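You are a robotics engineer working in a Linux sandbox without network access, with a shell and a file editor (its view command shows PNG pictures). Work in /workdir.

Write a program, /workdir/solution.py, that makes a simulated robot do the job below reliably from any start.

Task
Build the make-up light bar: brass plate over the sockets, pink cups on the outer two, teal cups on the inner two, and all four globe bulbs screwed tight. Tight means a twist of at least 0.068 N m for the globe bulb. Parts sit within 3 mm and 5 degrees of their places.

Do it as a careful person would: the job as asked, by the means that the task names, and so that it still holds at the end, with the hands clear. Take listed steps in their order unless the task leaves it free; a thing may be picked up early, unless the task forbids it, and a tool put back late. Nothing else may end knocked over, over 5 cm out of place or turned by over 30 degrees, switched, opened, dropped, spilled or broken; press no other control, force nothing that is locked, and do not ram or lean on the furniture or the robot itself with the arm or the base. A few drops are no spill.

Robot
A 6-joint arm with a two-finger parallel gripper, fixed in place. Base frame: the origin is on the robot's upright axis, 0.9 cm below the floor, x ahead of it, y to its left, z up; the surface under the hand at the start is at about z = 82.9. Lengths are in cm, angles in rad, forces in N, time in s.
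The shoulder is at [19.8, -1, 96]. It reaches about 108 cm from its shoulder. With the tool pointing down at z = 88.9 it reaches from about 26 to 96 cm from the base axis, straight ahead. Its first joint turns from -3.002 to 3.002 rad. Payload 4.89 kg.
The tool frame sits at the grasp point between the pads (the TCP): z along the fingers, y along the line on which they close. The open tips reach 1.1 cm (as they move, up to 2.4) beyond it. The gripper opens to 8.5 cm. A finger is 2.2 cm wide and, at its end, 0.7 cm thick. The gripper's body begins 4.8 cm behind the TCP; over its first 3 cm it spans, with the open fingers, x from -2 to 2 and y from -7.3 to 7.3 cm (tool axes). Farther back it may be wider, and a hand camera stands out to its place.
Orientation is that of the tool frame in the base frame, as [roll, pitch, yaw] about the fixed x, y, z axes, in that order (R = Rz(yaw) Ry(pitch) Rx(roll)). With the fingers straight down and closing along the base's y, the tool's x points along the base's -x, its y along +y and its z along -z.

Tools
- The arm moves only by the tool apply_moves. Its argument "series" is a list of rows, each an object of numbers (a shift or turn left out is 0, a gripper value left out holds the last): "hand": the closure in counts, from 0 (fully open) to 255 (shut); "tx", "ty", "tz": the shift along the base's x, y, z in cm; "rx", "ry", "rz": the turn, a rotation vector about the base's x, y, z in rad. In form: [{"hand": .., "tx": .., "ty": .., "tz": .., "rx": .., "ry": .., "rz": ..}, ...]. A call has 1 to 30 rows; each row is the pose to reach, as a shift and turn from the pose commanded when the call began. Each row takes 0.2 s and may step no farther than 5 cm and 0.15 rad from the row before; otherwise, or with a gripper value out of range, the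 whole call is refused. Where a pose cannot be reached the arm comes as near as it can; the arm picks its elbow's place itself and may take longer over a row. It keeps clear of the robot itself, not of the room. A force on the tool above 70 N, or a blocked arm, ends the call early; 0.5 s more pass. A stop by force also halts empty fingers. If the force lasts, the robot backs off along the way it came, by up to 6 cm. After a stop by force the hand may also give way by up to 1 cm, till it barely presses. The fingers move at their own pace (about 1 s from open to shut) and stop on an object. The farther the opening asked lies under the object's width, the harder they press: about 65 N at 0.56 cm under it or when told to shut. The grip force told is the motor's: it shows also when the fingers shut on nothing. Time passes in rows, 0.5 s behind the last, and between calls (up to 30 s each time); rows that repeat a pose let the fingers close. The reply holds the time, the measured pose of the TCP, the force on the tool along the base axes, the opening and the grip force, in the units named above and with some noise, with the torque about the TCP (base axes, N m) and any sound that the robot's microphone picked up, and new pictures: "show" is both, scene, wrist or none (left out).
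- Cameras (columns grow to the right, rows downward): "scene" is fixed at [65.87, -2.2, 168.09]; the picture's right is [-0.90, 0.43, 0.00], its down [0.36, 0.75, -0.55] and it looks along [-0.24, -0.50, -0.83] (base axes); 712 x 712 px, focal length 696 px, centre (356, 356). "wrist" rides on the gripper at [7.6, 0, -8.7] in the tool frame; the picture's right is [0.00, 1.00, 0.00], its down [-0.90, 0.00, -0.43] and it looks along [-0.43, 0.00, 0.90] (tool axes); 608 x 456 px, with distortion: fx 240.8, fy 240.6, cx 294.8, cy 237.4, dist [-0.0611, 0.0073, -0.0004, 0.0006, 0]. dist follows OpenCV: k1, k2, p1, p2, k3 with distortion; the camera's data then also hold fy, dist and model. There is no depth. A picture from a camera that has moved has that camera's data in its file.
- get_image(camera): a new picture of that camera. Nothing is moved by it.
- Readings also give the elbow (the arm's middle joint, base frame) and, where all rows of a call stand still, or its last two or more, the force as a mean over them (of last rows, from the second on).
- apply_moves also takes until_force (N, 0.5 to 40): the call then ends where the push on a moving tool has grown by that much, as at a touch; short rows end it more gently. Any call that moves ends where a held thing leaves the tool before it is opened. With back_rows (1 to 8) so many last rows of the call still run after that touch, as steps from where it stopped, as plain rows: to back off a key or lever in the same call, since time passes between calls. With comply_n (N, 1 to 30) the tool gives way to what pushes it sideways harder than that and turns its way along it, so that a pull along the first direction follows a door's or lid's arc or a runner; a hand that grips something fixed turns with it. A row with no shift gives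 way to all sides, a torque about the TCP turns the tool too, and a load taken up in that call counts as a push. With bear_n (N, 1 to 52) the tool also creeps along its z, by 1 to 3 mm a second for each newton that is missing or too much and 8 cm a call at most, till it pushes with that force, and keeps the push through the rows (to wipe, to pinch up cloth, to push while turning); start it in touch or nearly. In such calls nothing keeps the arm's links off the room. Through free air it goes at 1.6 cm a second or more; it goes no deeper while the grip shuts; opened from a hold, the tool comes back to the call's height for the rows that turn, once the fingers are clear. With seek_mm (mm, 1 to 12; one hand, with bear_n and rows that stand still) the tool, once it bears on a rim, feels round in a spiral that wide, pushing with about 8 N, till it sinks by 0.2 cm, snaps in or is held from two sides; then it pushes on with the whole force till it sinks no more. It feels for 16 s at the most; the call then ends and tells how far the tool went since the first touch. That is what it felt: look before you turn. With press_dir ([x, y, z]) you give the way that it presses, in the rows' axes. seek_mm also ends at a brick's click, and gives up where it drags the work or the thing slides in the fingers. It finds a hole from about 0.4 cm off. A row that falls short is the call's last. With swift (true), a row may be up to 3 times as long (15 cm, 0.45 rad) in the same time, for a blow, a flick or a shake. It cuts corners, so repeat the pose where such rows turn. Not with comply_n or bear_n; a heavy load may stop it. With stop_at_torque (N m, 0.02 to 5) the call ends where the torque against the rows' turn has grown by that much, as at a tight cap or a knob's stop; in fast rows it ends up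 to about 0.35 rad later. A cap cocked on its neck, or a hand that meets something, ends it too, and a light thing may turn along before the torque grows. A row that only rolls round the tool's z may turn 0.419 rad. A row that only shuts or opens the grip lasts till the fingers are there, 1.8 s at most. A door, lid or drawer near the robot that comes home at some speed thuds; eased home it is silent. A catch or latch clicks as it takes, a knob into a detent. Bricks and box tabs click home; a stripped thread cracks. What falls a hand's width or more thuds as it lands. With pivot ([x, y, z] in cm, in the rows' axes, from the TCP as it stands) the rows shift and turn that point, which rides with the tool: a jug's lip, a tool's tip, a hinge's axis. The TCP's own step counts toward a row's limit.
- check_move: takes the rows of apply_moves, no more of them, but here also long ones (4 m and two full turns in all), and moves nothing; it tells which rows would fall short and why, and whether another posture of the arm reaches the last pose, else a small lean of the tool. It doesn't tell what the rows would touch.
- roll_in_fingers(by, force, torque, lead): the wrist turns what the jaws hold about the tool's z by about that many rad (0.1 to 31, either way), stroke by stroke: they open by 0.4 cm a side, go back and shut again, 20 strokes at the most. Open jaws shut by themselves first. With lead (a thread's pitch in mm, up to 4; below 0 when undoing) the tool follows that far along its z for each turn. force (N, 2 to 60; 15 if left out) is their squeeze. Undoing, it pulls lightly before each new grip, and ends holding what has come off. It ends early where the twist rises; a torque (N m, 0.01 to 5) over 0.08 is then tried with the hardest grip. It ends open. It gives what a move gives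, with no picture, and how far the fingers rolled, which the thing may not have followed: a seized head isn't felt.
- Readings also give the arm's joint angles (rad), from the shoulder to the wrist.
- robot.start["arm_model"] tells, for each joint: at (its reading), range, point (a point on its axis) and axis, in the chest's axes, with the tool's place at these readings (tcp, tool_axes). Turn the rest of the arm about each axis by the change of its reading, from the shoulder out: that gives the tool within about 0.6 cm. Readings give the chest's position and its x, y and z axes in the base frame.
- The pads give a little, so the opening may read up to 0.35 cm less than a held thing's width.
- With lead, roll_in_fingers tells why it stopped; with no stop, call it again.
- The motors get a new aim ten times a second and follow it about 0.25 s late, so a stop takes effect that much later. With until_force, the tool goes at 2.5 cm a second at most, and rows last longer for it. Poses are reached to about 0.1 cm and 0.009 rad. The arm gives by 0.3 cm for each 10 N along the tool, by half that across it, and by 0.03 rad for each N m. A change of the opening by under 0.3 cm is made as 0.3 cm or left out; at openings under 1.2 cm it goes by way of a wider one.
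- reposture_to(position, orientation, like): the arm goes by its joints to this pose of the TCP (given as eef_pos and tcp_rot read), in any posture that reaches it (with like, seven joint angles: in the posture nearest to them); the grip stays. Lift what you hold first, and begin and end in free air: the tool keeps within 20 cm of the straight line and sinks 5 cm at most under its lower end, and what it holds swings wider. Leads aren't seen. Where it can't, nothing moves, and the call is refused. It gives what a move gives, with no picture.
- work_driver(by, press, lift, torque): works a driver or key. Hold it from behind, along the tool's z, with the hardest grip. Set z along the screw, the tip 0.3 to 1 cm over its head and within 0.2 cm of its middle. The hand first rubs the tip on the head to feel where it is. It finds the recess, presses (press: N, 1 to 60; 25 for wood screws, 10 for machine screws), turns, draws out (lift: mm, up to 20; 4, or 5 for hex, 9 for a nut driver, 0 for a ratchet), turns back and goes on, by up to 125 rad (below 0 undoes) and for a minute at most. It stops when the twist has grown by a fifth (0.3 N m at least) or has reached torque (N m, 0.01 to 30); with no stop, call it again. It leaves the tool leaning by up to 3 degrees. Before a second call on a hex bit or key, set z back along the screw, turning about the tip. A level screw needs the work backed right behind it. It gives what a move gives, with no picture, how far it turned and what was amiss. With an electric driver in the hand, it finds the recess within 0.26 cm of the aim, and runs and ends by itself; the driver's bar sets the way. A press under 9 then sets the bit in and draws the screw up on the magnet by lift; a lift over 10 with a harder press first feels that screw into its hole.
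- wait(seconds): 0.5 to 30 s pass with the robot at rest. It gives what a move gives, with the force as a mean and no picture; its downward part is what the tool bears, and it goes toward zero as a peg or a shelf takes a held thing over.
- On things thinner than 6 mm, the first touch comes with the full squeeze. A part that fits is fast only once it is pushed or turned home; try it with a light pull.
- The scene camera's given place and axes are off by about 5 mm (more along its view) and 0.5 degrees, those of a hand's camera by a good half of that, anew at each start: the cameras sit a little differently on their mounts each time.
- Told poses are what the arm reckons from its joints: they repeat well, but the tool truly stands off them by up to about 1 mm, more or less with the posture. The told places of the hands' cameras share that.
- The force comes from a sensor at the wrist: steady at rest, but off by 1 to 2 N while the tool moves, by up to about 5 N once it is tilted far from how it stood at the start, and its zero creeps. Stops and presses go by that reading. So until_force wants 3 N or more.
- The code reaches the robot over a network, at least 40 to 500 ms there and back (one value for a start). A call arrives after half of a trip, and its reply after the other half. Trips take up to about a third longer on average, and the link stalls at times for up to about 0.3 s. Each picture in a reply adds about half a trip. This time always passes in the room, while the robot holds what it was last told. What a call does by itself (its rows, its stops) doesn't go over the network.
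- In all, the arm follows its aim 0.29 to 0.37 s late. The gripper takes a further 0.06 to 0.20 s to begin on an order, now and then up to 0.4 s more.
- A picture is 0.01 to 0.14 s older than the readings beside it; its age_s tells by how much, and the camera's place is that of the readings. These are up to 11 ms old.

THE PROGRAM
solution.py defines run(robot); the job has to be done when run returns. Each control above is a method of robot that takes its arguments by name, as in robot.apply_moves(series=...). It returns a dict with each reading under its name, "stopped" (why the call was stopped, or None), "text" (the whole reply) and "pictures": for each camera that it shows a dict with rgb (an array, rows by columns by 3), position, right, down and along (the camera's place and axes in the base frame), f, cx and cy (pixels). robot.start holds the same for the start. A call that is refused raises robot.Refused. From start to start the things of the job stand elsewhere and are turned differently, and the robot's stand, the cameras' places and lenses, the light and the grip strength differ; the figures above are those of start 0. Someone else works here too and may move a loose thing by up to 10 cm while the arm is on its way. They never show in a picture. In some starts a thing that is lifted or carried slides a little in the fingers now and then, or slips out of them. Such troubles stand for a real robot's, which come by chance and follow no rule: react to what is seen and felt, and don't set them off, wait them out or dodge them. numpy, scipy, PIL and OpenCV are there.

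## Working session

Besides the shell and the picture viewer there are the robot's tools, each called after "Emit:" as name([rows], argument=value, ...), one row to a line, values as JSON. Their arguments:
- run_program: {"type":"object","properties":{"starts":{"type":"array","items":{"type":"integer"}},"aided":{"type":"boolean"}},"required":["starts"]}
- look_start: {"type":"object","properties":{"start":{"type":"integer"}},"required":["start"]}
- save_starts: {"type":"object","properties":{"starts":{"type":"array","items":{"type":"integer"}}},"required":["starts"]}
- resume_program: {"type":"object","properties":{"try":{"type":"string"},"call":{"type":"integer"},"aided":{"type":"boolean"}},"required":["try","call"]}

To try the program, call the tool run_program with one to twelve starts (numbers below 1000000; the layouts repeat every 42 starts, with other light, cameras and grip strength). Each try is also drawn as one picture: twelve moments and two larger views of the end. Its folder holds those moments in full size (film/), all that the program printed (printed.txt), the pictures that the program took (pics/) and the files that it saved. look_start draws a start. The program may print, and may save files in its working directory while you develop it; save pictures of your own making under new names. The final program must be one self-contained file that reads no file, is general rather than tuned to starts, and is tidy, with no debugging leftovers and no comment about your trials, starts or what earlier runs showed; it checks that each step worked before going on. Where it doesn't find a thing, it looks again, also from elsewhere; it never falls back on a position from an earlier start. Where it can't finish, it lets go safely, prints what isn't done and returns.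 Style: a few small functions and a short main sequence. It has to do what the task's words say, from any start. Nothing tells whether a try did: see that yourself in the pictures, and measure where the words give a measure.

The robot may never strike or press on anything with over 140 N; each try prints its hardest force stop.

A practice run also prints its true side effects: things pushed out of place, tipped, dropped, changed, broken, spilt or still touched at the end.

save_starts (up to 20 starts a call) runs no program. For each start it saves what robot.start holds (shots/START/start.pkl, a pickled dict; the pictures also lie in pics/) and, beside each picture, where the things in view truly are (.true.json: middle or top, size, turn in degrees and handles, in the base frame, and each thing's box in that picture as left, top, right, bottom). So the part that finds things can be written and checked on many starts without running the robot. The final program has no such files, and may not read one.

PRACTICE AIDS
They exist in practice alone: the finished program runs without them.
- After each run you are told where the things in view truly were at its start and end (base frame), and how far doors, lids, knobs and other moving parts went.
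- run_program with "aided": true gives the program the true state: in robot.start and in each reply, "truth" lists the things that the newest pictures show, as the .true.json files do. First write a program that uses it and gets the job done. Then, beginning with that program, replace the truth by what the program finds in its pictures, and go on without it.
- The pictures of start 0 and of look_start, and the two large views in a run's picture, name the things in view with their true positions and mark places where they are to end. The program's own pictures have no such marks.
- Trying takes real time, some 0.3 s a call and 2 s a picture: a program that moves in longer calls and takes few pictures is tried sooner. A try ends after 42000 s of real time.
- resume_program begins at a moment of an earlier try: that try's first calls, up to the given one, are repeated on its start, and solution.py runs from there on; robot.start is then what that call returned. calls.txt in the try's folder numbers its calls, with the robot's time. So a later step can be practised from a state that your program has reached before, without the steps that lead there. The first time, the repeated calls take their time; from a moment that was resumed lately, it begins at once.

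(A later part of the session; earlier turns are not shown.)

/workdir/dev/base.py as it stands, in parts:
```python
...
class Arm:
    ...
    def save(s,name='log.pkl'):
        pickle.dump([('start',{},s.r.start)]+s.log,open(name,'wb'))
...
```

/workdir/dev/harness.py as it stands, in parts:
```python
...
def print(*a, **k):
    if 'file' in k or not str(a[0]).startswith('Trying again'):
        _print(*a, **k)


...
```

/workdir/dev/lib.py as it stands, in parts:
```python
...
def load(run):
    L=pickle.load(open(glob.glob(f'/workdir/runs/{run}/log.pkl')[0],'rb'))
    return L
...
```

View /tmp/ends.png

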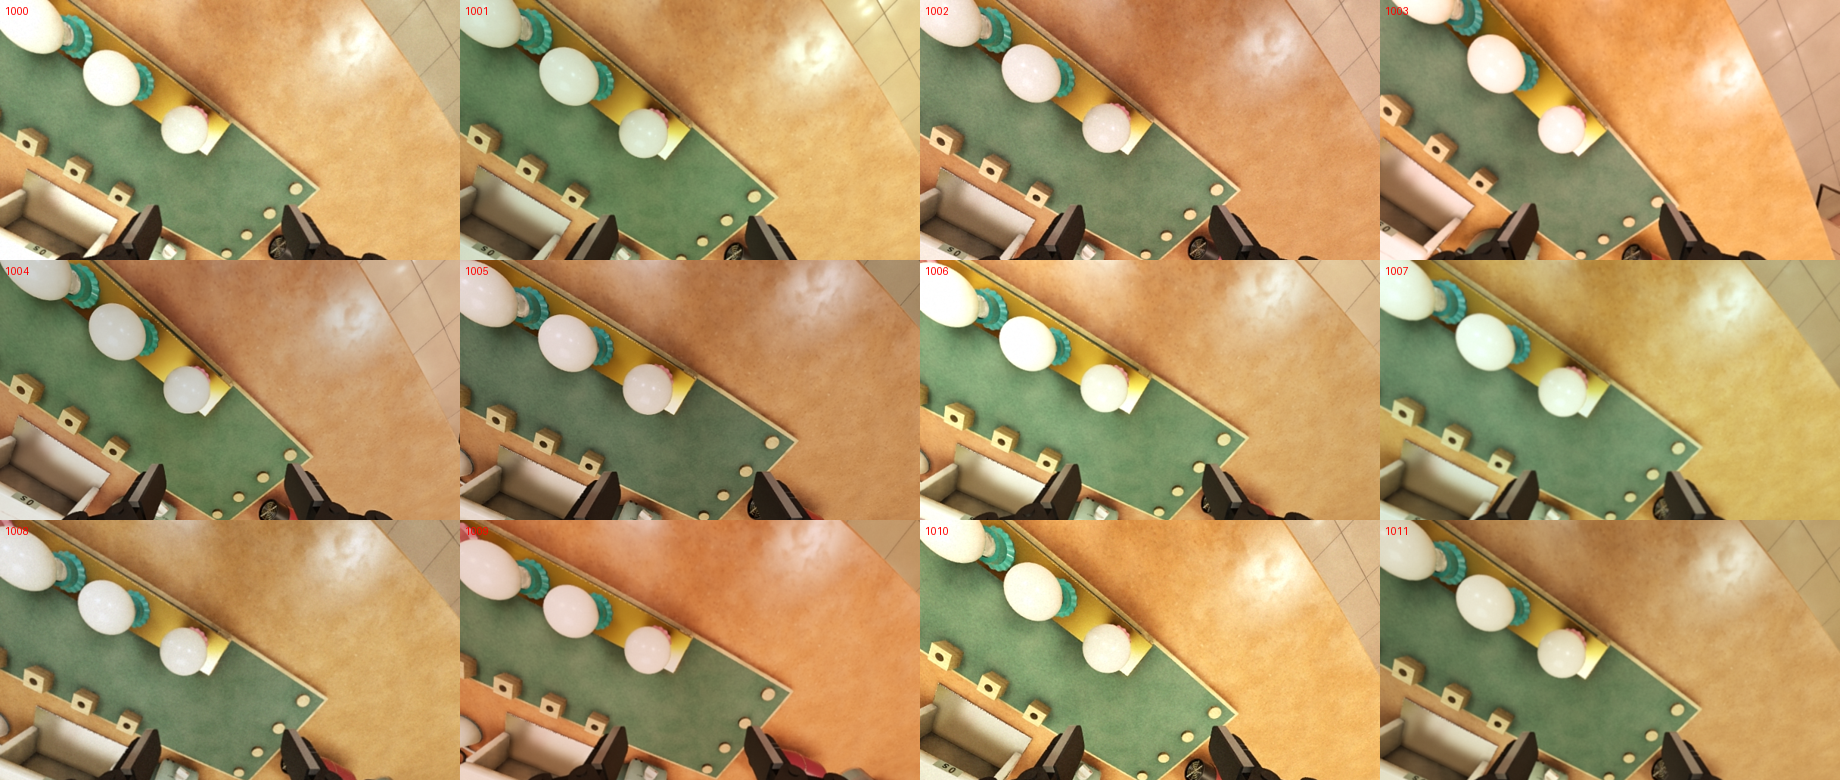

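```bash
cd /workdir && for s in 1000 1005 1006 1009 1007; do echo $s; ls runs/038_start$s/pics | grep wrist.png | head -44 | cut -c1-3 | tr '\n' ' '; echo; done; sed -n 100,150p runs/038_start1006/calls.txt | tr '\n' ';'; echo; sed -n 28,70p runs/038_start1009/calls.txt | tr '\n' ';'
```

```text
1000
000 003 006 008 011 013 016 018 021 024 028 031 044 054 056 060 065 067 080 089 092 095 100 102 114 123 125 128 132 134 145 154 157 160 163 165 177 186 188 191 194 197 208 216 
1005
000 003 005 008 010 013 015 018 020 024 028 030 043 053 056 060 064 066 079 088 091 094 099 101 114 116 118 122 126 130 132 144 153 155 158 161 164 175 184 186 189 192 194 206 
1006
000 003 006 008 011 013 016 018 021 024 028 031 044 054 057 061 065 067 080 090 092 096 100 102 117 119 122 125 129 133 135 150 152 154 158 161 165 167 178 187 189 192 196 198 
1009
000 003 006 008 010 013 015 018 020 024 028 030 047 049 052 056 061 065 067 080 089 092 095 100 102 114 123 125 128 133 135 146 155 157 161 164 166 178 186 189 192 195 197 208 
1007
000 003 006 008 010 013 015 018 021 024 028 031 044 054 056 060 065 067 070 074 078 082 084 096 105 107 110 115 117 128 137 140 143 146 148 160 168 171 174 177 179 191 199 201 
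100 184.6 s apply_moves;101 188.2 s apply_moves;102 191.1 s apply_moves;103 191.2 s check_move;104 195.3 s apply_moves;105 200.2 s apply_moves;106 200.4 s check_move;107 202.4 s apply_moves;108 202.7 s check_move;109 204.3 s apply_moves;110 205.5 s check_move;111 206.5 s apply_moves;112 207.8 s apply_moves;113 211.6 s apply_moves;114 214.3 s apply_moves;115 216.3 s apply_moves;116 217.7 s apply_moves;117 219.1 s apply_moves;118 221.5 s apply_moves;119 222.5 s apply_moves;120 223.5 s apply_moves;121 223.7 s check_move;122 225.9 s apply_moves;123 226.2 s check_move;124 227.7 s apply_moves;125 229.0 s check_move;126 232.6 s apply_moves;127 232.9 s check_move;128 236.1 s apply_moves;129 239.7 s apply_moves;130 242.5 s apply_moves;131 242.7 s check_move;132 246.6 s apply_moves;133 255.2 s apply_moves;134 255.4 s check_move;135 257.4 s apply_moves;136 257.7 s check_move;137 259.5 s apply_moves;138 260.9 s check_move;139 261.9 s apply_moves;140 263.2 s apply_moves;141 266.1 s apply_moves;142 268.9 s apply_moves;143 270.8 s apply_moves;144 272.2 s apply_moves;145 273.6 s apply_moves;146 276.6 s apply_moves;147 278.0 s apply_moves;148 280.4 s apply_moves;149 283.6 s apply_moves;150 285.2 s apply_moves;
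28 43.3 s apply_moves;29 48.0 s apply_moves;30 50.7 s apply_moves;31 52.6 s apply_moves;32 53.9 s apply_moves;33 55.0 s apply_moves;34 57.3 s apply_moves;35 58.2 s apply_moves;36 59.1 s apply_moves;37 59.2 s check_move;38 62.6 s apply_moves;39 62.8 s check_move;40 64.2 s apply_moves;41 66.9 s check_move;42 70.4 s apply_moves;43 70.6 s check_move;44 73.6 s apply_moves;45 77.1 s apply_moves;46 83.0 s apply_moves;47 83.1 s check_move;48 87.0 s apply_moves;49 88.7 s apply_moves;50 88.8 s check_move;51 90.5 s apply_moves;52 90.6 s check_move;53 92.1 s apply_moves;54 93.0 s check_move;55 93.9 s apply_moves;56 97.0 s apply_moves;57 101.5 s apply_moves;58 104.2 s apply_moves;59 106.2 s apply_moves;60 107.5 s apply_moves;61 108.6 s apply_moves;62 110.1 s apply_moves;63 111.4 s apply_moves;64 112.7 s apply_moves;65 117.0 s apply_moves;66 118.7 s apply_moves;67 121.0 s apply_moves;68 122.0 s apply_moves;69 122.9 s apply_moves;70 123.1 s check_move;
```

```bash
cd /workdir && python - <<'E'
from PIL import Image, ImageDraw
rows={1005:[94,99,101,122,126,132],1006:[96,102,125,135,158,167],1009:[24,30,47,61,65,67],1007:[60,65,67,70,78,84]}
W=Image.new('RGB',(6*330,4*248))
import os
for r,(s,ids) in enumerate(rows.items()):
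    for c,i in enumerate(ids):
        f=f'runs/038_start{s}/pics/{i:03d}_wrist.png'
        im=Image.open(f).resize((330,248))
        ImageDraw.Draw(im).text((5,5),f'{s} {i}',fill='red')
        W.paste(im,(c*330,r*248))
W.save('/tmp/ev.png')
E
```

```text
(no output)
```

View /tmp/ev.png

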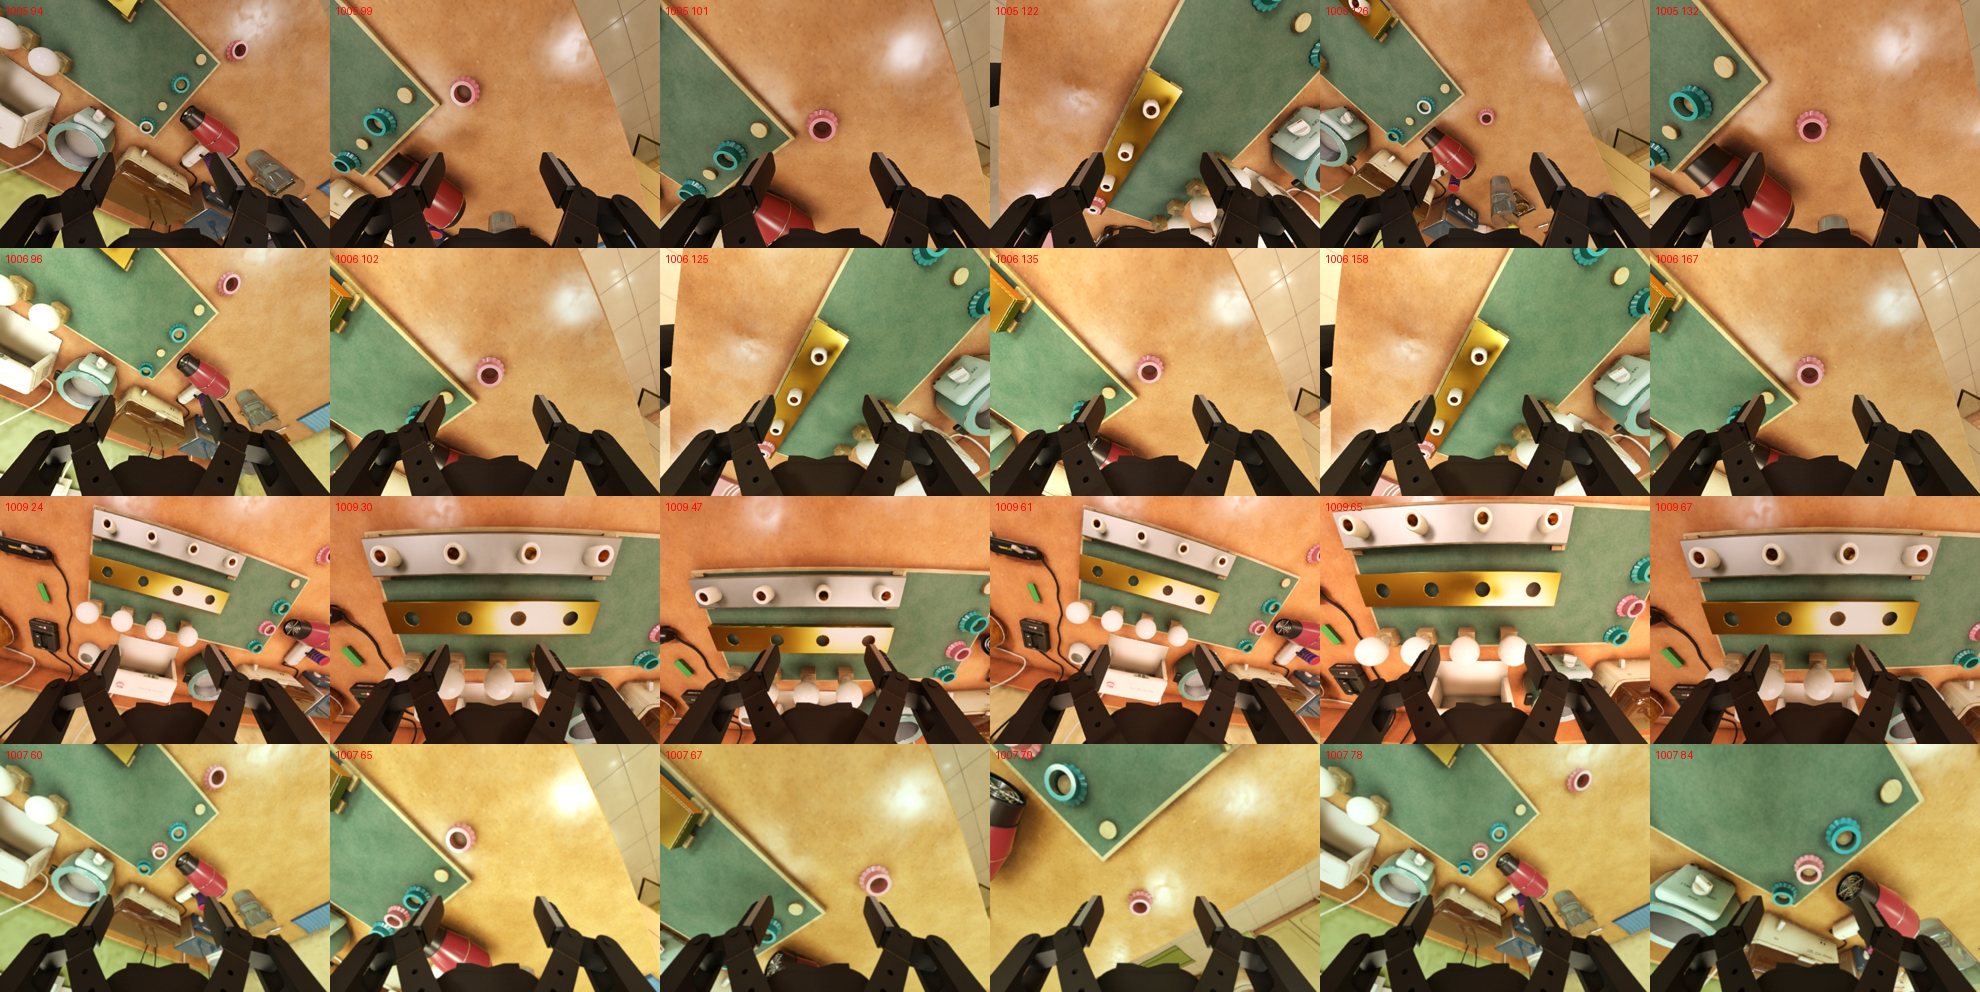

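```bash
cd /workdir && cat dev/mkdev.sh && sed -n 1,200p dev/harness.py && bash dev/mkdev.sh && md5sum solution.py; sed -n 105,125p runs/038_start1005/calls.txt | tr '\n' ';'
```

```text
#!/bin/bash
cd /workdir; cat src/a_head.py src/b_view.py src/c_arm.py src/d_task.py dev/harness.py > solution.py; for x in "$@"; do echo "$x" >> solution.py; done; python -m py_compile solution.py


import pickle, traceback, time
np.set_printoptions(precision=2, suppress=True, linewidth=200)
LOG = []
DEV = dict(screw=(0, 1, 2, 3), drop={}, only=None)
CTX = dict(bench=None, stack=[], count={})


class Spy:
    def __init__(self, robot):
        self._r = robot; self.start = robot.start; self.Refused = robot.Refused
        LOG.append(('start', {}, robot.start)); self.n = 0

    def __getattr__(self, name):
        def call(**k):
            if name == 'apply_moves':
                inject(k)
            r = getattr(self._r, name)(**k)
            if CTX.pop('resync', False):
                r = self._r.apply_moves(series=[{'tz': 0.0}] * 3)
                if r['gripper_force'] < 5 or True:
                    CTX['arm'].reply = r; CTX['arm'].aim = CTX['arm'].tool
                    LOG.append((name, k, r))
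                    raise Trouble('dropped')
            q = dict(r)
            q['pictures'] = {c: {**p, 'rgb': cv2.imencode('.png', p['rgb'])[1]} for c, p in (r.get('pictures') or {}).items()}
            LOG.append((name, k, q))
            if r.get('stopped') and ('until_force' not in k and 'stop_at_torque' not in k or 'left' in str(r.get('stopped'))):
                note('STOP', r['stopped'][:90], kit(r['eef_pos']))
            if r.get('sound') or 'thud' in r.get('text', '') or 'crack' in r.get('text', ''):
                note('SOUND', r.get('sound'), r['text'][-120:])
            if 'seek_mm' in k:
                note('SEEK', r['text'][-160:])
            return r
        return call


DROP_RNG = np.random.default_rng()


def inject(k):
    rows = k['series']; arm = CTX['arm']; key = CTX.get('key')
    if CTX['stack'][-1:] != ['carry'] or CTX['stack'][-2] != 'seat' or DEV['drop'].get(key, 0) <= 0 or np.hypot(rows[-1]['tx'], rows[-1]['ty']) < 4:
        return
    DEV['drop'][key] -= 1
    w = arm.reply['width']
    if key[0] != 'brass plate' and DROP_RNG.random() < DEV.get('late', .3):
        d = 8 * level(CTX['bench'].across)
        rows += [{**rows[-1], 'tx': rows[-1]['tx'] + d[0] * f, 'ty': rows[-1]['ty'] + d[1] * f} for f in (.25, .5, .75, 1)]
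        j = len(rows) - int(DROP_RNG.integers(1, 4))
    else:
        j = int(DROP_RNG.integers(0, max(len(rows) - 1, 1)))
    rows += [dict(rows[-1]) for _ in range(3)]
    if DEV.get('late', .3) and len(rows) < 29:
        pass
    del rows[30:]
    for i, row in enumerate(rows):
        if i >= j:
            row['hand'] = 255 * (1 - (w + (1.2 if w < 4 else .5) if i < j + 3 else w - .4) / 8.5)
    note('INJECT', key, j, len(rows) - 3)
    CTX['resync'] = True


def note(*a):
    with open('notes.txt', 'a') as f:
        print(len(LOG) - 1, next((l[2]['clock'] for l in LOG[::-1] if 'clock' in l[2]), 0), *a, file=f)


def kit(p):
    b = CTX['bench']
    return np.array(p) if b is None else b.bar.inverse().point(p) + [0, 9, SOCKET_TOP]


def newest_truth():
    return next((l[2]['truth'] for l in LOG[::-1] if l[2].get('truth') and l[2].get('pictures')), [])


def true_err(outline, pose):
    name, up = ('plate', .75) if outline is plate_outline else ('socket cup', 1.0) if outline is cup_outline else ('globe', 1.45)
    T = [t for t in newest_truth() if name in t['name']]
    if not T:
        return None
    t = min(T, key=lambda t: np.linalg.norm(np.array(t['centre']) - pose.position))
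    return (pose.position - up * pose.axes[:, 2] - t['centre']).round(2), t['tilt']


def traced(name, after=None, before=None):
    f = globals()[name]

    def g(*a, **k):
        CTX['stack'].append(name)
        CTX['count'][name] = CTX['count'].get(name, 0) + 1
        try:
            if before and before(*a, **k):
                return None
            r = f(*a, **k)
            if after:
                after(r, *a, **k)
            return r
        except Trouble as t:
            note('TROUBLE in', name, t)
            raise
        finally:
            CTX['stack'].pop()
    globals()[name] = g


def after_fit(r, views, outline, guess, reach, along=None):
    where = CTX['stack'][-2] if len(CTX['stack']) > 1 else ''
    outline = getattr(outline, 'outline', outline)
    if outline is socket_outline or where == 'locate':
        return
    pose, q = r
    LOG.append(('fit', dict(tag=where, mount=CTX['arm'].mount, n=len(views), guess=(guess.position, guess.axes)), dict(position=pose.position, axes=pose.axes, quality=q)))
    if where != 'survey' and (where != 'with_stem' or q > .45):
        d = CTX['arm'].tool.axes.T @ (pose.position - guess.position) if where == 'in_hand' else kit(pose.position)
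        note(' ', where, 'q %.2f' % q, d, 'tilt %.1f' % np.degrees(pose.tilt()), 'err', true_err(outline, pose))


def before_install(bench, part, socket):
    CTX['bench'] = bench; CTX['key'] = (part.name, socket)
    note('== install', part.name, socket)


def after_in_hand(r, arm, part, held, view):
    if r is not held:
        note('  SLID', r.position - held.position, Rotation.from_matrix(r.axes @ held.axes.T).as_rotvec())


def before_search(bench, part, near):
    if part in bench.look_first:
        bench.arm.send(np.zeros(6), 1, show='both')
        note('TRUTH', [(t['name'][:5], kit(t['centre']).round(1).tolist(), t['tilt']) for t in newest_truth() if part.name[-3:] in t['name']])


traced('fit', after_fit)
traced('locate', lambda r, b, *a: after_fit(r, *a))
traced('set_down', lambda r, b, part, held, tool: note('  SETDOWN', kit((b.arm.tool @ held).position), b.arm.reply['width']))
traced('pull_clear', lambda r, b, p: note('  PULLED', kit(b.arm.tool.position), b.arm.reply['contact_force']))
traced('approach', lambda r, arm, tool, o: r or note('  BUMP', kit(tool.position), 'short', kit(arm.tool.position) - kit(tool.position), 'lean %.2f' % (np.pi - tool.tilt()), 'head %.0f' % np.degrees(wrap(tool.heading() - CTX['bench'].bar.heading()))))
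traced('survey', lambda r, b, v, part, c: note('  survey', part.name, [kit(p.position).round(1).tolist() for p in r]))
traced('inspect')
traced('sits', lambda r, *a: note('  sits ->', r))
traced('with_stem')
traced('search', None, before_search)
traced('calibrate', lambda r, arm, bar: note('calib', arm.mount.round(3).tolist(), r.position, r.position - bar.position))
traced('sight_sockets', lambda r, *a: note('sightings', len(r)))
traced('in_hand', after_in_hand)
traced('install', None, before_install)
traced('pick', lambda r, b, part, pose, tool: note('  picked', b.arm.reply['width'], b.arm.reply['gripper_force'], r.position, 'lean %.2f' % (np.pi - b.arm.tool.tilt()), 'slant %.2f' % (np.pi - r.tilt()), 'head %.0f' % np.degrees(wrap(b.arm.tool.heading() - b.bar.heading()))))
traced('seat', lambda r, b, part, held, k: note('  seated', (b.arm.tool @ held).position - b.place_of(part, k).position, b.arm.reply['contact_force']))
traced('carry')
traced('twist', lambda r, arm, angle, rate, limit: (r[1] or rate < .1) and note('  twist %.3f' % r[0], r[1], rate, arm.reply['torque'][2], arm.reply['contact_force']))
traced('turn_till_tight', lambda r, arm, first: note('  tight', r, arm.reply['torque']))
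traced('screw')
_complete = complete


def complete(bench, step, *a):
    if step is screw and a[0] not in DEV['screw'] or step is install and (DEV['only'] and a[0].name not in DEV['only'] or any(k is a[0] and apart(p.position, bench.place_of(*a).position) < 1 for k, p in bench.placed)):
        return
    try:
        _complete(bench, step, *a)
    except Trouble as t:
        if not DEV['drop'] or a[0] is PLATE:
            raise
        print('FAILED', getattr(a[0], 'name', ''), a[-1], t)
        bench.rise()


def drops(plate, cup, bulb):
    DEV['screw'] = ()
    DEV['drop'] = {('brass plate', None): plate, **{(c, k): cup for c in ('pink cup', 'teal cup') for k in range(4)}, **{('bulb', k): bulb for k in range(4)}}


_Arm = Arm


def Arm(robot):
    CTX['arm'] = _Arm(robot)
    return CTX['arm']


_run = run
_print = print


def print(*a, **k):
    if 'file' in k or not str(a[0]).startswith('Trying again'):
        _print(*a, **k)


def run(robot):
    try:
        _run(Spy(robot))
    except Exception:
        note(traceback.format_exc())
        print(traceback.format_exc()[-300:])
    pickle.dump(LOG, open('log.pkl', 'wb'))
59f8a4c5077aeb941ab665d64f9d8964  solution.py
105 191.1 s apply_moves;106 191.2 s check_move;107 192.7 s apply_moves;108 193.9 s check_move;109 194.8 s apply_moves;110 196.4 s apply_moves;111 198.9 s apply_moves;112 201.6 s apply_moves;113 204.0 s apply_moves;114 205.3 s apply_moves;115 206.6 s apply_moves;116 210.2 s apply_moves;117 211.5 s apply_moves;118 213.6 s apply_moves;119 216.6 s apply_moves;120 218.2 s apply_moves;121 220.5 s apply_moves;122 221.4 s apply_moves;123 222.3 s apply_moves;124 222.4 s check_move;125 224.3 s apply_moves;
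```

Emit:
run_program(starts=[1005,1006,1009], aided=true)

```text
start 1005: the program ran to its end; ended at 794 s after 416 calls; force stops 0; side effects: none; picture: runs/039_start1005/film.png
truly, at the start (base frame, cm): brass cover plate middle [68.9, 13.9, 83.2], turned -95.0 degrees; fluted socket cup middle [55.6, 53.3, 82.3], turned -136.0 degrees; fluted socket cup middle [68.3, 47.1, 83.5], turned -95.0 degrees; fluted socket cup middle [81.5, 46.0, 83.5], turned -95.0 degrees; fluted socket cup middle [74.9, 46.5, 83.5], turned -95.0 degrees; globe bulb middle [78.8, 22.3, 86.8], turned -95.0 degrees; globe bulb middle [78.1, 14.4, 86.8], turned -95.0 degrees; globe bulb middle [77.5, 6.4, 86.8], turned -95.0 degrees; globe bulb middle [76.8, -1.6, 86.8], turned -95.0 degrees; light bar base middle [59.9, 14.7, 84.8], turned -95.0 degrees
truly, at the end (base frame, cm): brass cover plate middle [60.0, 14.7, 84.2], turned -95.0 degrees; fluted socket cup middle [61.0, 27.5, 86.0], turned -179.0 degrees; fluted socket cup middle [59.6, 10.5, 86.0], turned -130.0 degrees; fluted socket cup middle [60.3, 19.0, 86.0], turned -122.0 degrees; fluted socket cup middle [58.9, 2.1, 86.0], turned -128.0 degrees; globe bulb middle [61.0, 27.4, 89.3], turned -110.0 degrees; globe bulb middle [60.3, 18.9, 89.3], turned -100.0 degrees; globe bulb middle [59.6, 10.5, 89.3], turned -90.0 degrees; globe bulb middle [58.9, 2.0, 89.3], turned -90.0 degrees; light bar base middle [60.0, 14.7, 84.8], turned -95.0 degrees; light bar work board middle [69.7, 23.6, 83.0], turned -95.0 degrees; wax heat dial middle [84.9, 34.9, 85.3], turned to 0.0 degrees (shut 0.0, open 140.0); wax warmer middle [93.6, 34.2, 85.0], turned -95.0 degrees; nail lamp button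 middle [94.4, 7.5, 92.2], slid to -0.0 (shut 0.0, open 0.3); roller heater switch middle [88.8, 49.6, 84.1], turned to -0.0 degrees (shut 0.0, open 50.0); hair dryer middle [77.7, 59.5, 84.8], turned -95.0 degrees
truly, parts that move: nail lamp button slides from 0 (shut) to 3 (open) mm: -0 at the start, -0 to -0 on the way, -0 at the end; wax heat dial turns from 0 (shut) to 140 (open) degrees: 0 at the start, 0 to 0 on the way, 0 at the end; curling wand switch turns from 0 (shut) to 50 (open) degrees: -0 at the start, -0 to -0 on the way, -0 at the end; roller heater switch turns from 0 (shut) to 50 (open) degrees: -0 at the start, -0 to -0 on the way, -0 at the end; hair dryer switch turns from 0 (shut) to 50 (open) degrees: -0 at the start, -0 to -0 on the way, -0 at the end; roller heater lid turns from 0 (shut) to 95 (open) degrees: -0 at the start, -0 to -0 on the way, -0 at the end; cleaner start button slides from 0 (shut) to 3 (open) mm: -0 at the start, -0 to -0 on the way, -0 at the end; sprung minus contact slides from 0 (shut) to 4 (open) mm: -0 at the start, -0 to -0 on the way, -0 at the end
The light bar is built.

start 1006: the program ran to its end; ended at 914 s after 448 calls; force stops 0; side effects: none; picture: runs/039_start1006/film.png
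truly, at the start (base frame, cm): brass cover plate middle [54.2, -43.1, 84.9], turned -149.0 degrees; fluted socket cup middle [74.9, -10.7, 83.9], turned 58.0 degrees; fluted socket cup middle [80.9, -23.4, 85.1], turned -149.0 degrees; fluted socket cup middle [87.6, -34.8, 85.1], turned -149.0 degrees; fluted socket cup middle [84.2, -29.1, 85.1], turned -149.0 degrees; globe bulb middle [66.8, -46.3, 88.5], turned -149.0 degrees; globe bulb middle [59.9, -50.4, 88.5], turned -149.0 degrees; globe bulb middle [53.0, -54.5, 88.5], turned -149.0 degrees; globe bulb middle [46.1, -58.6, 88.5], turned -149.0 degrees; curling wand switch middle [28.0, -57.4, 87.4], turned to -0.0 degrees (shut 0.0, open 50.0); curling wand middle [19.7, -63.0, 84.8], turned -149.0 degrees; lavender oil bottle pump middle [17.9, -76.7, 98.6], slid to -0.0 (shut 0.0, open 1.4); rose face cloth middle [-2.5, -52.7, 83.2], its own corners [[-8.5, -69.1, 83.2], [13.3, -59.2, 83.2], [3.4, -37.1, 83.2], [-18.3, -47.1, 83.2]], 100% lying open; rechargeable cell middle [33.3, -66.6, 83.8], turned -129.0 degrees; lavender oil bottle middle [18.2, -77.2, 89.6], turned -149.0 degrees; light bar base middle [49.6, -35.4, 86.4], turned -149.0 degrees
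truly, at the end (base frame, cm): brass cover plate middle [49.6, -35.4, 85.9], turned -150.0 degrees; fluted socket cup middle [60.6, -28.9, 87.6], turned 19.0 degrees; fluted socket cup middle [46.0, -37.6, 87.6], turned -180.0 degrees; fluted socket cup middle [53.3, -33.2, 87.6], turned -176.0 degrees; fluted socket cup middle [38.6, -41.8, 87.6], turned -179.0 degrees; globe bulb middle [60.6, -28.9, 90.9], turned -159.0 degrees; globe bulb middle [53.2, -33.2, 90.9], turned -159.0 degrees; globe bulb middle [45.9, -37.5, 90.9], turned -149.0 degrees; globe bulb middle [38.6, -41.8, 90.9], turned -139.0 degrees; light bar base middle [49.6, -35.3, 86.4], turned -150.0 degrees; light bar work board middle [62.5, -38.2, 84.6], turned -149.0 degrees; wax heat dial middle [80.5, -44.0, 86.9], turned to 0.0 degrees (shut 0.0, open 140.0); wax warmer middle [85.0, -51.6, 86.7], turned -149.0 degrees; wide middle drawer middle [66.3, -9.2, 72.6], slid to 2.92 (shut 0.0, open 24.0); nail lamp button middle [63.7, -67.7, 93.8], slid to -0.0 (shut 0.0, open 0.3); roller heater switch middle [94.8, -38.7, 85.8], turned to -0.0 degrees (shut 0.0, open 50.0)
truly, parts that move: curling wand switch turns from 0 (shut) to 50 (open) degrees: -0 at the start, -0 to -0 on the way, -0 at the end; lavender oil bottle pump slides from 0 (shut) to 14 (open) mm: -0 at the start, -0 to -0 on the way, -0 at the end; roller drawer slides from 0 (shut) to 240 (open) mm: 0 at the start, 0 to 0 on the way, 0 at the end; nail lamp button slides from 0 (shut) to 3 (open) mm: -0 at the start, -0 to -0 on the way, -0 at the end; wax heat dial turns from 0 (shut) to 140 (open) degrees: 0 at the start, 0 to 0 on the way, 0 at the end; wide middle drawer slides from 0 (shut) to 240 (open) mm: 29.2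 at the start, 29.2 to 29.2 on the way, 29.2 at the end; roller heater switch turns from 0 (shut) to 50 (open) degrees: -0 at the start, -0 to -0 on the way, -0 at the end; hair dryer switch turns from 0 (shut) to 50 (open) degrees: -0 at the start, -0 to -0 on the way, -0 at the end
The light bar is built.

start 1009: the program ran to its end; ended at 804 s after 422 calls; force stops 0; side effects: none; picture: runs/039_start1009/film.png
truly, at the start (base frame, cm): brass cover plate middle [39.2, -58.8, 83.7], turned -166.0 degrees; fluted socket cup middle [71.3, -31.6, 82.7], turned 20.0 degrees; fluted socket cup middle [70.3, -47.4, 83.9], turned -166.0 degrees; fluted socket cup middle [73.6, -60.2, 83.9], turned -166.0 degrees; fluted socket cup middle [71.9, -53.8, 83.9], turned -166.0 degrees; globe bulb middle [50.4, -65.5, 87.3], turned -166.0 degrees; globe bulb middle [42.6, -67.4, 87.3], turned -166.0 degrees; globe bulb middle [34.9, -69.4, 87.3], turned -166.0 degrees; globe bulb middle [27.1, -71.4, 87.3], turned -166.0 degrees; curling wand switch middle [10.1, -65.3, 86.2], turned to -0.0 degrees (shut 0.0, open 50.0); light bar base middle [36.9, -50.1, 85.2], turned -166.0 degrees; curling wand middle [0.5, -68.3, 83.6], turned -166.0 degrees; rechargeable cell middle [12.5, -75.5, 82.6], turned -146.0 degrees; light bar work board middle [48.6, -56.4, 83.4], turned -166.0 degrees; roller drawer middle [11.4, -41.3, 69.5], slid to 3.93 (shut 0.0, open 24.0)
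truly, at the end (base frame, cm): brass cover plate middle [37.0, -50.1, 84.7], turned -166.0 degrees; fluted socket cup middle [49.4, -47.0, 86.4], turned -21.0 degrees; fluted socket cup middle [32.9, -51.2, 86.4], turned 170.0 degrees; fluted socket cup middle [41.1, -49.1, 86.4], turned 170.0 degrees; fluted socket cup middle [24.6, -53.3, 86.4], turned 166.0 degrees; globe bulb middle [49.3, -46.9, 89.7], turned -171.0 degrees; globe bulb middle [41.1, -49.0, 89.7], turned -171.0 degrees; globe bulb middle [32.9, -51.1, 89.7], turned -161.0 degrees; globe bulb middle [24.6, -53.2, 89.7], turned -161.0 degrees; light bar base middle [37.0, -50.1, 85.2], turned -166.0 degrees; light bar work board middle [48.6, -56.4, 83.4], turned -166.0 degrees; wax heat dial middle [64.2, -67.1, 85.7], turned to 0.0 degrees (shut 0.0, open 140.0); wide middle drawer middle [61.0, -32.5, 71.4], slid to 0.0 (shut 0.0, open 24.0); wax warmer middle [66.4, -75.6, 85.5], turned -166.0 degrees; nail lamp button middle [41.5, -85.1, 92.6], slid to -0.0 (shut 0.0, open 0.3); roller heater switch middle [79.4, -66.0, 84.5], turned to -0.0 degrees (shut 0.0, open 50.0)
truly, parts that move: curling wand switch turns from 0 (shut) to 50 (open) degrees: -0 at the start, -0 to -0 on the way, -0 at the end; roller drawer slides from 0 (shut) to 240 (open) mm: 39.3 at the start, 39.3 to 39.3 on the way, 39.3 at the end; nail lamp button slides from 0 (shut) to 3 (open) mm: -0 at the start, -0 to -0 on the way, -0 at the end; wax heat dial turns from 0 (shut) to 140 (open) degrees: 0 at the start, 0 to 0 on the way, 0 at the end; wide middle drawer slides from 0 (shut) to 240 (open) mm: 0 at the start, 0 to 0 on the way, 0 at the end; make-up lamp switch turns from 0 (shut) to 50 (open) degrees: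 50 at the start, 50 to 50 on the way, 50 at the end; hair dryer switch turns from 0 (shut) to 50 (open) degrees: -0 at the start, -0 to -0 on the way, -0 at the end; roller heater switch turns from 0 (shut) to 50 (open) degrees: -0 at the start, -0 to -0 on the way, -0 at the end
The light bar is built.
```

```bash
cd /workdir && cp final_candidate_1.py solution.py; grep -n -B8 -A22 TROUBLE runs/039_start1006/notes.txt | cut -c1-200 | head -70; grep -h 'SLID\|SOUND\|STOP' runs/039_*/notes.txt; grep -h ' tight ' runs/039_*/notes.txt
```

```text
19-89 120.3   in_hand q 1.04 [ 0.08 -0.01 -0.11] tilt 1.0 err (array([-0.02,  0.06,  0.16]), 0)
20-91 125.6   seated [-0.01  0.05  0.01] [0.2, 0.2, 0.9]
21-100 135.5   sits q 0.97 [-12.68   9.06   4.37] tilt 1.6 err (array([ 0.  , -0.02, -0.08]), 0)
22-101 135.5   sits q 0.98 [-12.66   9.04   4.37] tilt 2.6 err (array([-0.02, -0.01, -0.07]), 0)
23-101 135.5   sits -> True
24-101 135.5 == install pink cup 3
25-108 141.5   survey pink cup [[34.4, 17.4, 0.9], [43.2, -1.2, 5.3]]
26-114 154.8   inspect q 1.24 [34.41 17.39  0.73] tilt 0.4 err (array([ 0.09,  0.06, -0.01]), 0)
27:120 165.4 TROUBLE in pick the pink cup is not in the fingers
28:120 165.4 TROUBLE in install the pink cup is not in the fingers
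29-122 169.0 == install pink cup 3
30-128 174.3   sits q 0.44 [12.96  9.34  4.01] tilt 12.7 err (array([-20.2 ,  -4.88,   2.09]), 0)
31-129 174.3   sits q 0.49 [13.24  9.21  4.01] tilt 30.9 err (array([-20.46,  -4.9 ,   2.21]), 0)
32-135 186.2   sits q 0.46 [12.96  9.21  4.01] tilt 11.5 err (array([-20.13,  -5.01,   2.09]), 0)
33-136 186.2   sits q 0.56 [12.95  9.14  3.1 ] tilt 23.6 err (array([-20.34,  -5.63,   1.24]), 0)
34-136 186.2   sits -> False
35-137 189.0 TRUTH [('flute', [40.1, 17.6, -0.3], 0), ('flute', [33.0, 3.4, 0.9], 0), ('flute', [33.0, -9.8, 0.9], 0), ('flute', [-12.7, 9.1, 3.4], 0)]
36-142 194.3   survey pink cup [[40.2, 17.6, 0.6]]
37-148 203.4   inspect q 1.23 [40.17 17.59  0.74] tilt 2.7 err (array([ 0.02,  0.03, -0.  ]), 0)
38-154 214.2   picked 3.33 26.5 [ 0.01 -0.    1.5 ] lean 0.00 slant 0.00 head 128
39-159 221.9   in_hand q 1.23 [ 0.05  0.02 -0.13] tilt 0.4 err (array([-0.03,  0.11,  0.07]), 0)
40-161 227.5   seated [-0.   -0.01 -0.06] [0.7, -0.2, 0.7]
41-170 237.5   sits q 0.95 [12.75  9.05  4.66] tilt 1.9 err (array([-0.04,  0.05,  0.22]), 0)
42-171 237.5   sits q 0.95 [12.74  9.06  4.65] tilt 3.2 err (array([-0.01,  0.04,  0.2 ]), 0)
43-171 237.5   sits -> True
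44-171 237.5 == install teal cup 1
45-176 242.1   survey teal cup [[32.8, -9.5, 2.4], [32.9, 3.3, 2.1]]
46-182 248.1   inspect q 1.27 [33.    3.37  2.06] tilt 0.8 err (array([-0.03,  0.  ,  0.11]), 0)
47-188 258.9   picked 3.4 32.6 [-0.    0.    1.44] lean 0.00 slant 0.00 head 120
48-193 266.7   in_hand q 1.05 [ 0.    0.03 -0.03] tilt 0.6 err (array([0.04, 0.04, 0.1 ]), 0)
49-195 272.0   seated [-0.   -0.01  0.07] [-0.1, 0.0, 1.7]
50-204 281.9   sits q 0.97 [-4.21  8.95  4.54] tilt 0.6 err (array([0.04, 0.03, 0.1 ]), 0)
316 421.8   SLID [-0.11  0.08  0.  ] [ 0.01  0.01 -0.  ]
395 552.7   SLID [ 0.24  0.04 -0.64] [-0.   -0.03  0.  ]
485 695.7   SLID [ 0.27  0.03 -0.58] [ 0.01 -0.03 -0.  ]
276 385.0   tight True [-0.11, -0.05, 0.25]
356 515.4   tight True [-0.04, -0.04, 0.22]
436 648.2   tight True [-0.11, 0.0, 0.3]
516 778.7   tight True [-0.13, -0.03, 0.24]
312 474.1   tight True [0.03, 0.01, 0.27]
393 614.7   tight True [0.04, -0.05, 0.3]
474 756.4   tight True [0.0, 0.03, 0.27]
556 898.3   tight True [0.03, 0.01, 0.26]
283 400.8   tight True [-0.07, -0.06, 0.29]
364 531.6   tight True [-0.12, -0.13, 0.19]
445 659.6   tight True [-0.1, -0.12, 0.27]
526 789.1   tight True [-0.15, -0.17, 0.23]
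```

```bash
cd /workdir && cat runs/038_start1005/pics/114_wrist.json; echo; python - <<'E'
import json,glob,numpy as np
for s,a,b in ((1005,90,146),(1006,95,180),(1009,20,82)):
    print(s)
    for f in sorted(glob.glob(f'runs/038_start{s}/pics/*wrist.json')):
        i=int(f.split('/')[-1][:3])
        if a<=i<=b:
            d=json.load(open(f)); print(i,np.round(d['position'],1),end=' | ')
    print()
E
sed -n 1,40p runs/038_start1005/calls.txt | tr '\n' ';'; tail -2 runs/038_start1005/calls.txt; ls runs/038_start1005/film runs/038_start1009/film runs/038_start1006/film
```

```text
{"position": [55.91, 29.35, 105.51], "right": [-0.4466, 0.8947, 0.0008], "down": [0.8052, 0.4016, 0.4364], "along": [0.3901, 0.1955, -0.8998], "f": 240.8, "cx": 294.8, "cy": 237.4, "fy": 240.6, "dist": [-0.0611, 0.0073, -0.0004, 0.0006, 0], "model": "radial", "age_s": 0.018}
1005
91 [ 51.2   1.7 102.4] | 94 [ 67.5  41.3 115. ] | 99 [ 50.2  53.3 101.8] | 101 [50.4 47.6 98.9] | 114 [ 55.9  29.4 105.5] | 116 [ 54.1  24.  102.5] | 118 [ 63.7  22.4 104.5] | 122 [ 58.6  32.5 104.4] | 126 [ 52.2  49.8 115. ] | 130 [ 54.2  59.7 101.9] | 132 [54.5 54.  98.9] | 144 [ 61.2  27.4 100.2] | 
1006
96 [ 69.7 -23.9 115.2] | 100 [ 72.   -6.2 103.7] | 102 [ 67.4  -9.6 100.7] | 117 [ 59.3 -23.6 107.3] | 119 [ 53.9 -25.3 104.3] | 122 [ 58.2 -33.9 106.3] | 125 [ 63.4 -24.  106.3] | 129 [ 70.5  -9.9 116.8] | 133 [ 71.8  -6.2 105.3] | 135 [ 67.2  -9.5 102.3] | 150 [ 59.3 -23.7 107.3] | 152 [ 53.9 -25.4 104.3] | 154 [ 58.2 -34.  106.3] | 158 [ 63.4 -24.  106.3] | 161 [ 70.5 -10.  116.8] | 165 [ 71.8  -6.4 103.8] | 167 [ 67.2  -9.7 100.8] | 178 [ 60.8 -29.2 102.1] | 
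1009
20 [ 28.5 -52.6 103.4] | 24 [ 36.9 -54.8 115.4] | 28 [ 42.1 -54.4 105.4] | 30 [ 37.2 -51.4 102.4] | 47 [ 39.9 -45.5 103.8] | 49 [ 35.1 -42.7 100.8] | 52 [ 31.5 -51.6 102.9] | 56 [ 42.4 -48.8 102.9] | 61 [ 37.  -54.7 115.4] | 65 [ 42.1 -54.3 105.4] | 67 [ 37.3 -51.4 102.4] | 80 [ 29.5 -52.   99.5] | 
1 1.6 s apply_moves;2 1.7 s check_move;3 4.4 s apply_moves;4 4.5 s check_move;5 6.3 s apply_moves;6 6.9 s check_move;7 8.8 s apply_moves;8 9.5 s check_move;9 13.0 s apply_moves;10 13.4 s check_move;11 16.9 s apply_moves;12 17.5 s check_move;13 20.0 s apply_moves;14 20.6 s check_move;15 24.4 s apply_moves;16 24.9 s check_move;17 26.6 s apply_moves;18 28.0 s apply_moves;19 28.1 s check_move;20 31.2 s apply_moves;21 35.1 s apply_moves;22 35.1 s check_move;23 36.9 s apply_moves;24 37.0 s check_move;25 38.5 s apply_moves;26 39.4 s check_move;27 40.3 s apply_moves;28 43.5 s apply_moves;29 48.0 s apply_moves;30 50.8 s apply_moves;31 52.5 s apply_moves;32 53.9 s apply_moves;33 55.1 s apply_moves;34 56.6 s apply_moves;35 57.9 s apply_moves;36 59.3 s apply_moves;37 63.5 s apply_moves;38 65.2 s apply_moves;39 67.5 s apply_moves;40 68.7 s apply_moves;442 837.0 s apply_moves
443 842.4 s apply_moves
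runs/038_start1005/film:
00_0s.png
01_40s.png
02_65s.png
03_111s.png
04_158s.png
05_199s.png
06_278s.png
07_345s.png
08_475s.png
09_657s.png
10_729s.png
11_842s.png

runs/038_start1006/film:
00_0s.png
01_40s.png
02_78s.png
03_106s.png
04_157s.png
05_223s.png
06_317s.png
07_437s.png
08_607s.png
09_714s.png
10_839s.png
11_955s.png

runs/038_start1009/film:
00_0s.png
01_40s.png
02_64s.png
03_101s.png
04_153s.png
05_196s.png
06_272s.png
07_338s.png
08_474s.png
09_653s.png
10_728s.png
11_842s.png
```

```bash
cd /workdir && python - <<'E'
for s,a,b in ((1000,78,104),(1005,78,104),(1006,78,135),(1009,24,40)):
    L=[l.split() for l in open(f'runs/038_start{s}/calls.txt')]
    print(s,' '.join(f"{L[i][0]}:{'c' if L[i][3]=='check_move' else 'm'}{float(L[i][1])-float(L[i-1][1]):.1f}" for i in range(a,b)))
E
```

```text
1000 79:m1.9 80:c0.3 81:m1.6 82:c1.2 83:m1.0 84:m1.2 85:m3.7 86:m3.0 87:m1.8 88:m1.3 89:m1.2 90:m2.6 91:m1.4 92:m2.3 93:m3.3 94:m1.7 95:m2.4 96:m1.0 97:m0.9 98:c0.2 99:m2.2 100:c0.2 101:m1.6 102:m2.0 103:c0.2 104:m2.3
1005 79:m2.5 80:c0.1 81:m1.5 82:c1.1 83:m0.9 84:m1.2 85:m2.5 86:m2.7 87:m1.7 88:m2.4 89:m1.1 90:m0.9 91:c0.1 92:m2.3 93:c0.1 94:m1.5 95:c1.1 96:m3.5 97:c0.1 98:m3.1 99:m3.5 100:m2.8 101:c0.1 102:m3.9 103:m8.4 104:c0.1
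1006 79:m2.4 80:c0.3 81:m1.6 82:c1.3 83:m1.0 84:m1.2 85:m2.8 86:m2.8 87:m2.0 88:m1.6 89:m1.4 90:m2.4 91:m1.0 92:m1.0 93:c0.2 94:m2.2 95:c0.4 96:m1.5 97:c1.4 98:m3.6 99:c0.2 100:m3.2 101:m3.6 102:m2.9 103:c0.1 104:m4.1 105:m4.9 106:c0.2 107:m2.0 108:c0.3 109:m1.6 110:c1.2 111:m1.0 112:m1.3 113:m3.8 114:m2.7 115:m2.0 116:m1.4 117:m1.4 118:m2.4 119:m1.0 120:m1.0 121:c0.2 122:m2.2 123:c0.3 124:m1.5 125:c1.3 126:m3.6 127:c0.3 128:m3.2 129:m3.6 130:m2.8 131:c0.2 132:m3.9 133:m8.6 134:c0.2 135:m2.0
1009 25:m1.5 26:c0.9 27:m0.8 28:m3.1 29:m4.7 30:m2.7 31:m1.9 32:m1.3 33:m1.1 34:m2.3 35:m0.9 36:m0.9 37:c0.1 38:m3.4 39:c0.2 40:m1.4
```

```bash
cd /workdir && md5sum solution.py final_candidate_1.py
```

```text
75296ce3c5228bbbaf769e273a7d5bae  solution.py
75296ce3c5228bbbaf769e273a7d5bae  final_candidate_1.py
```

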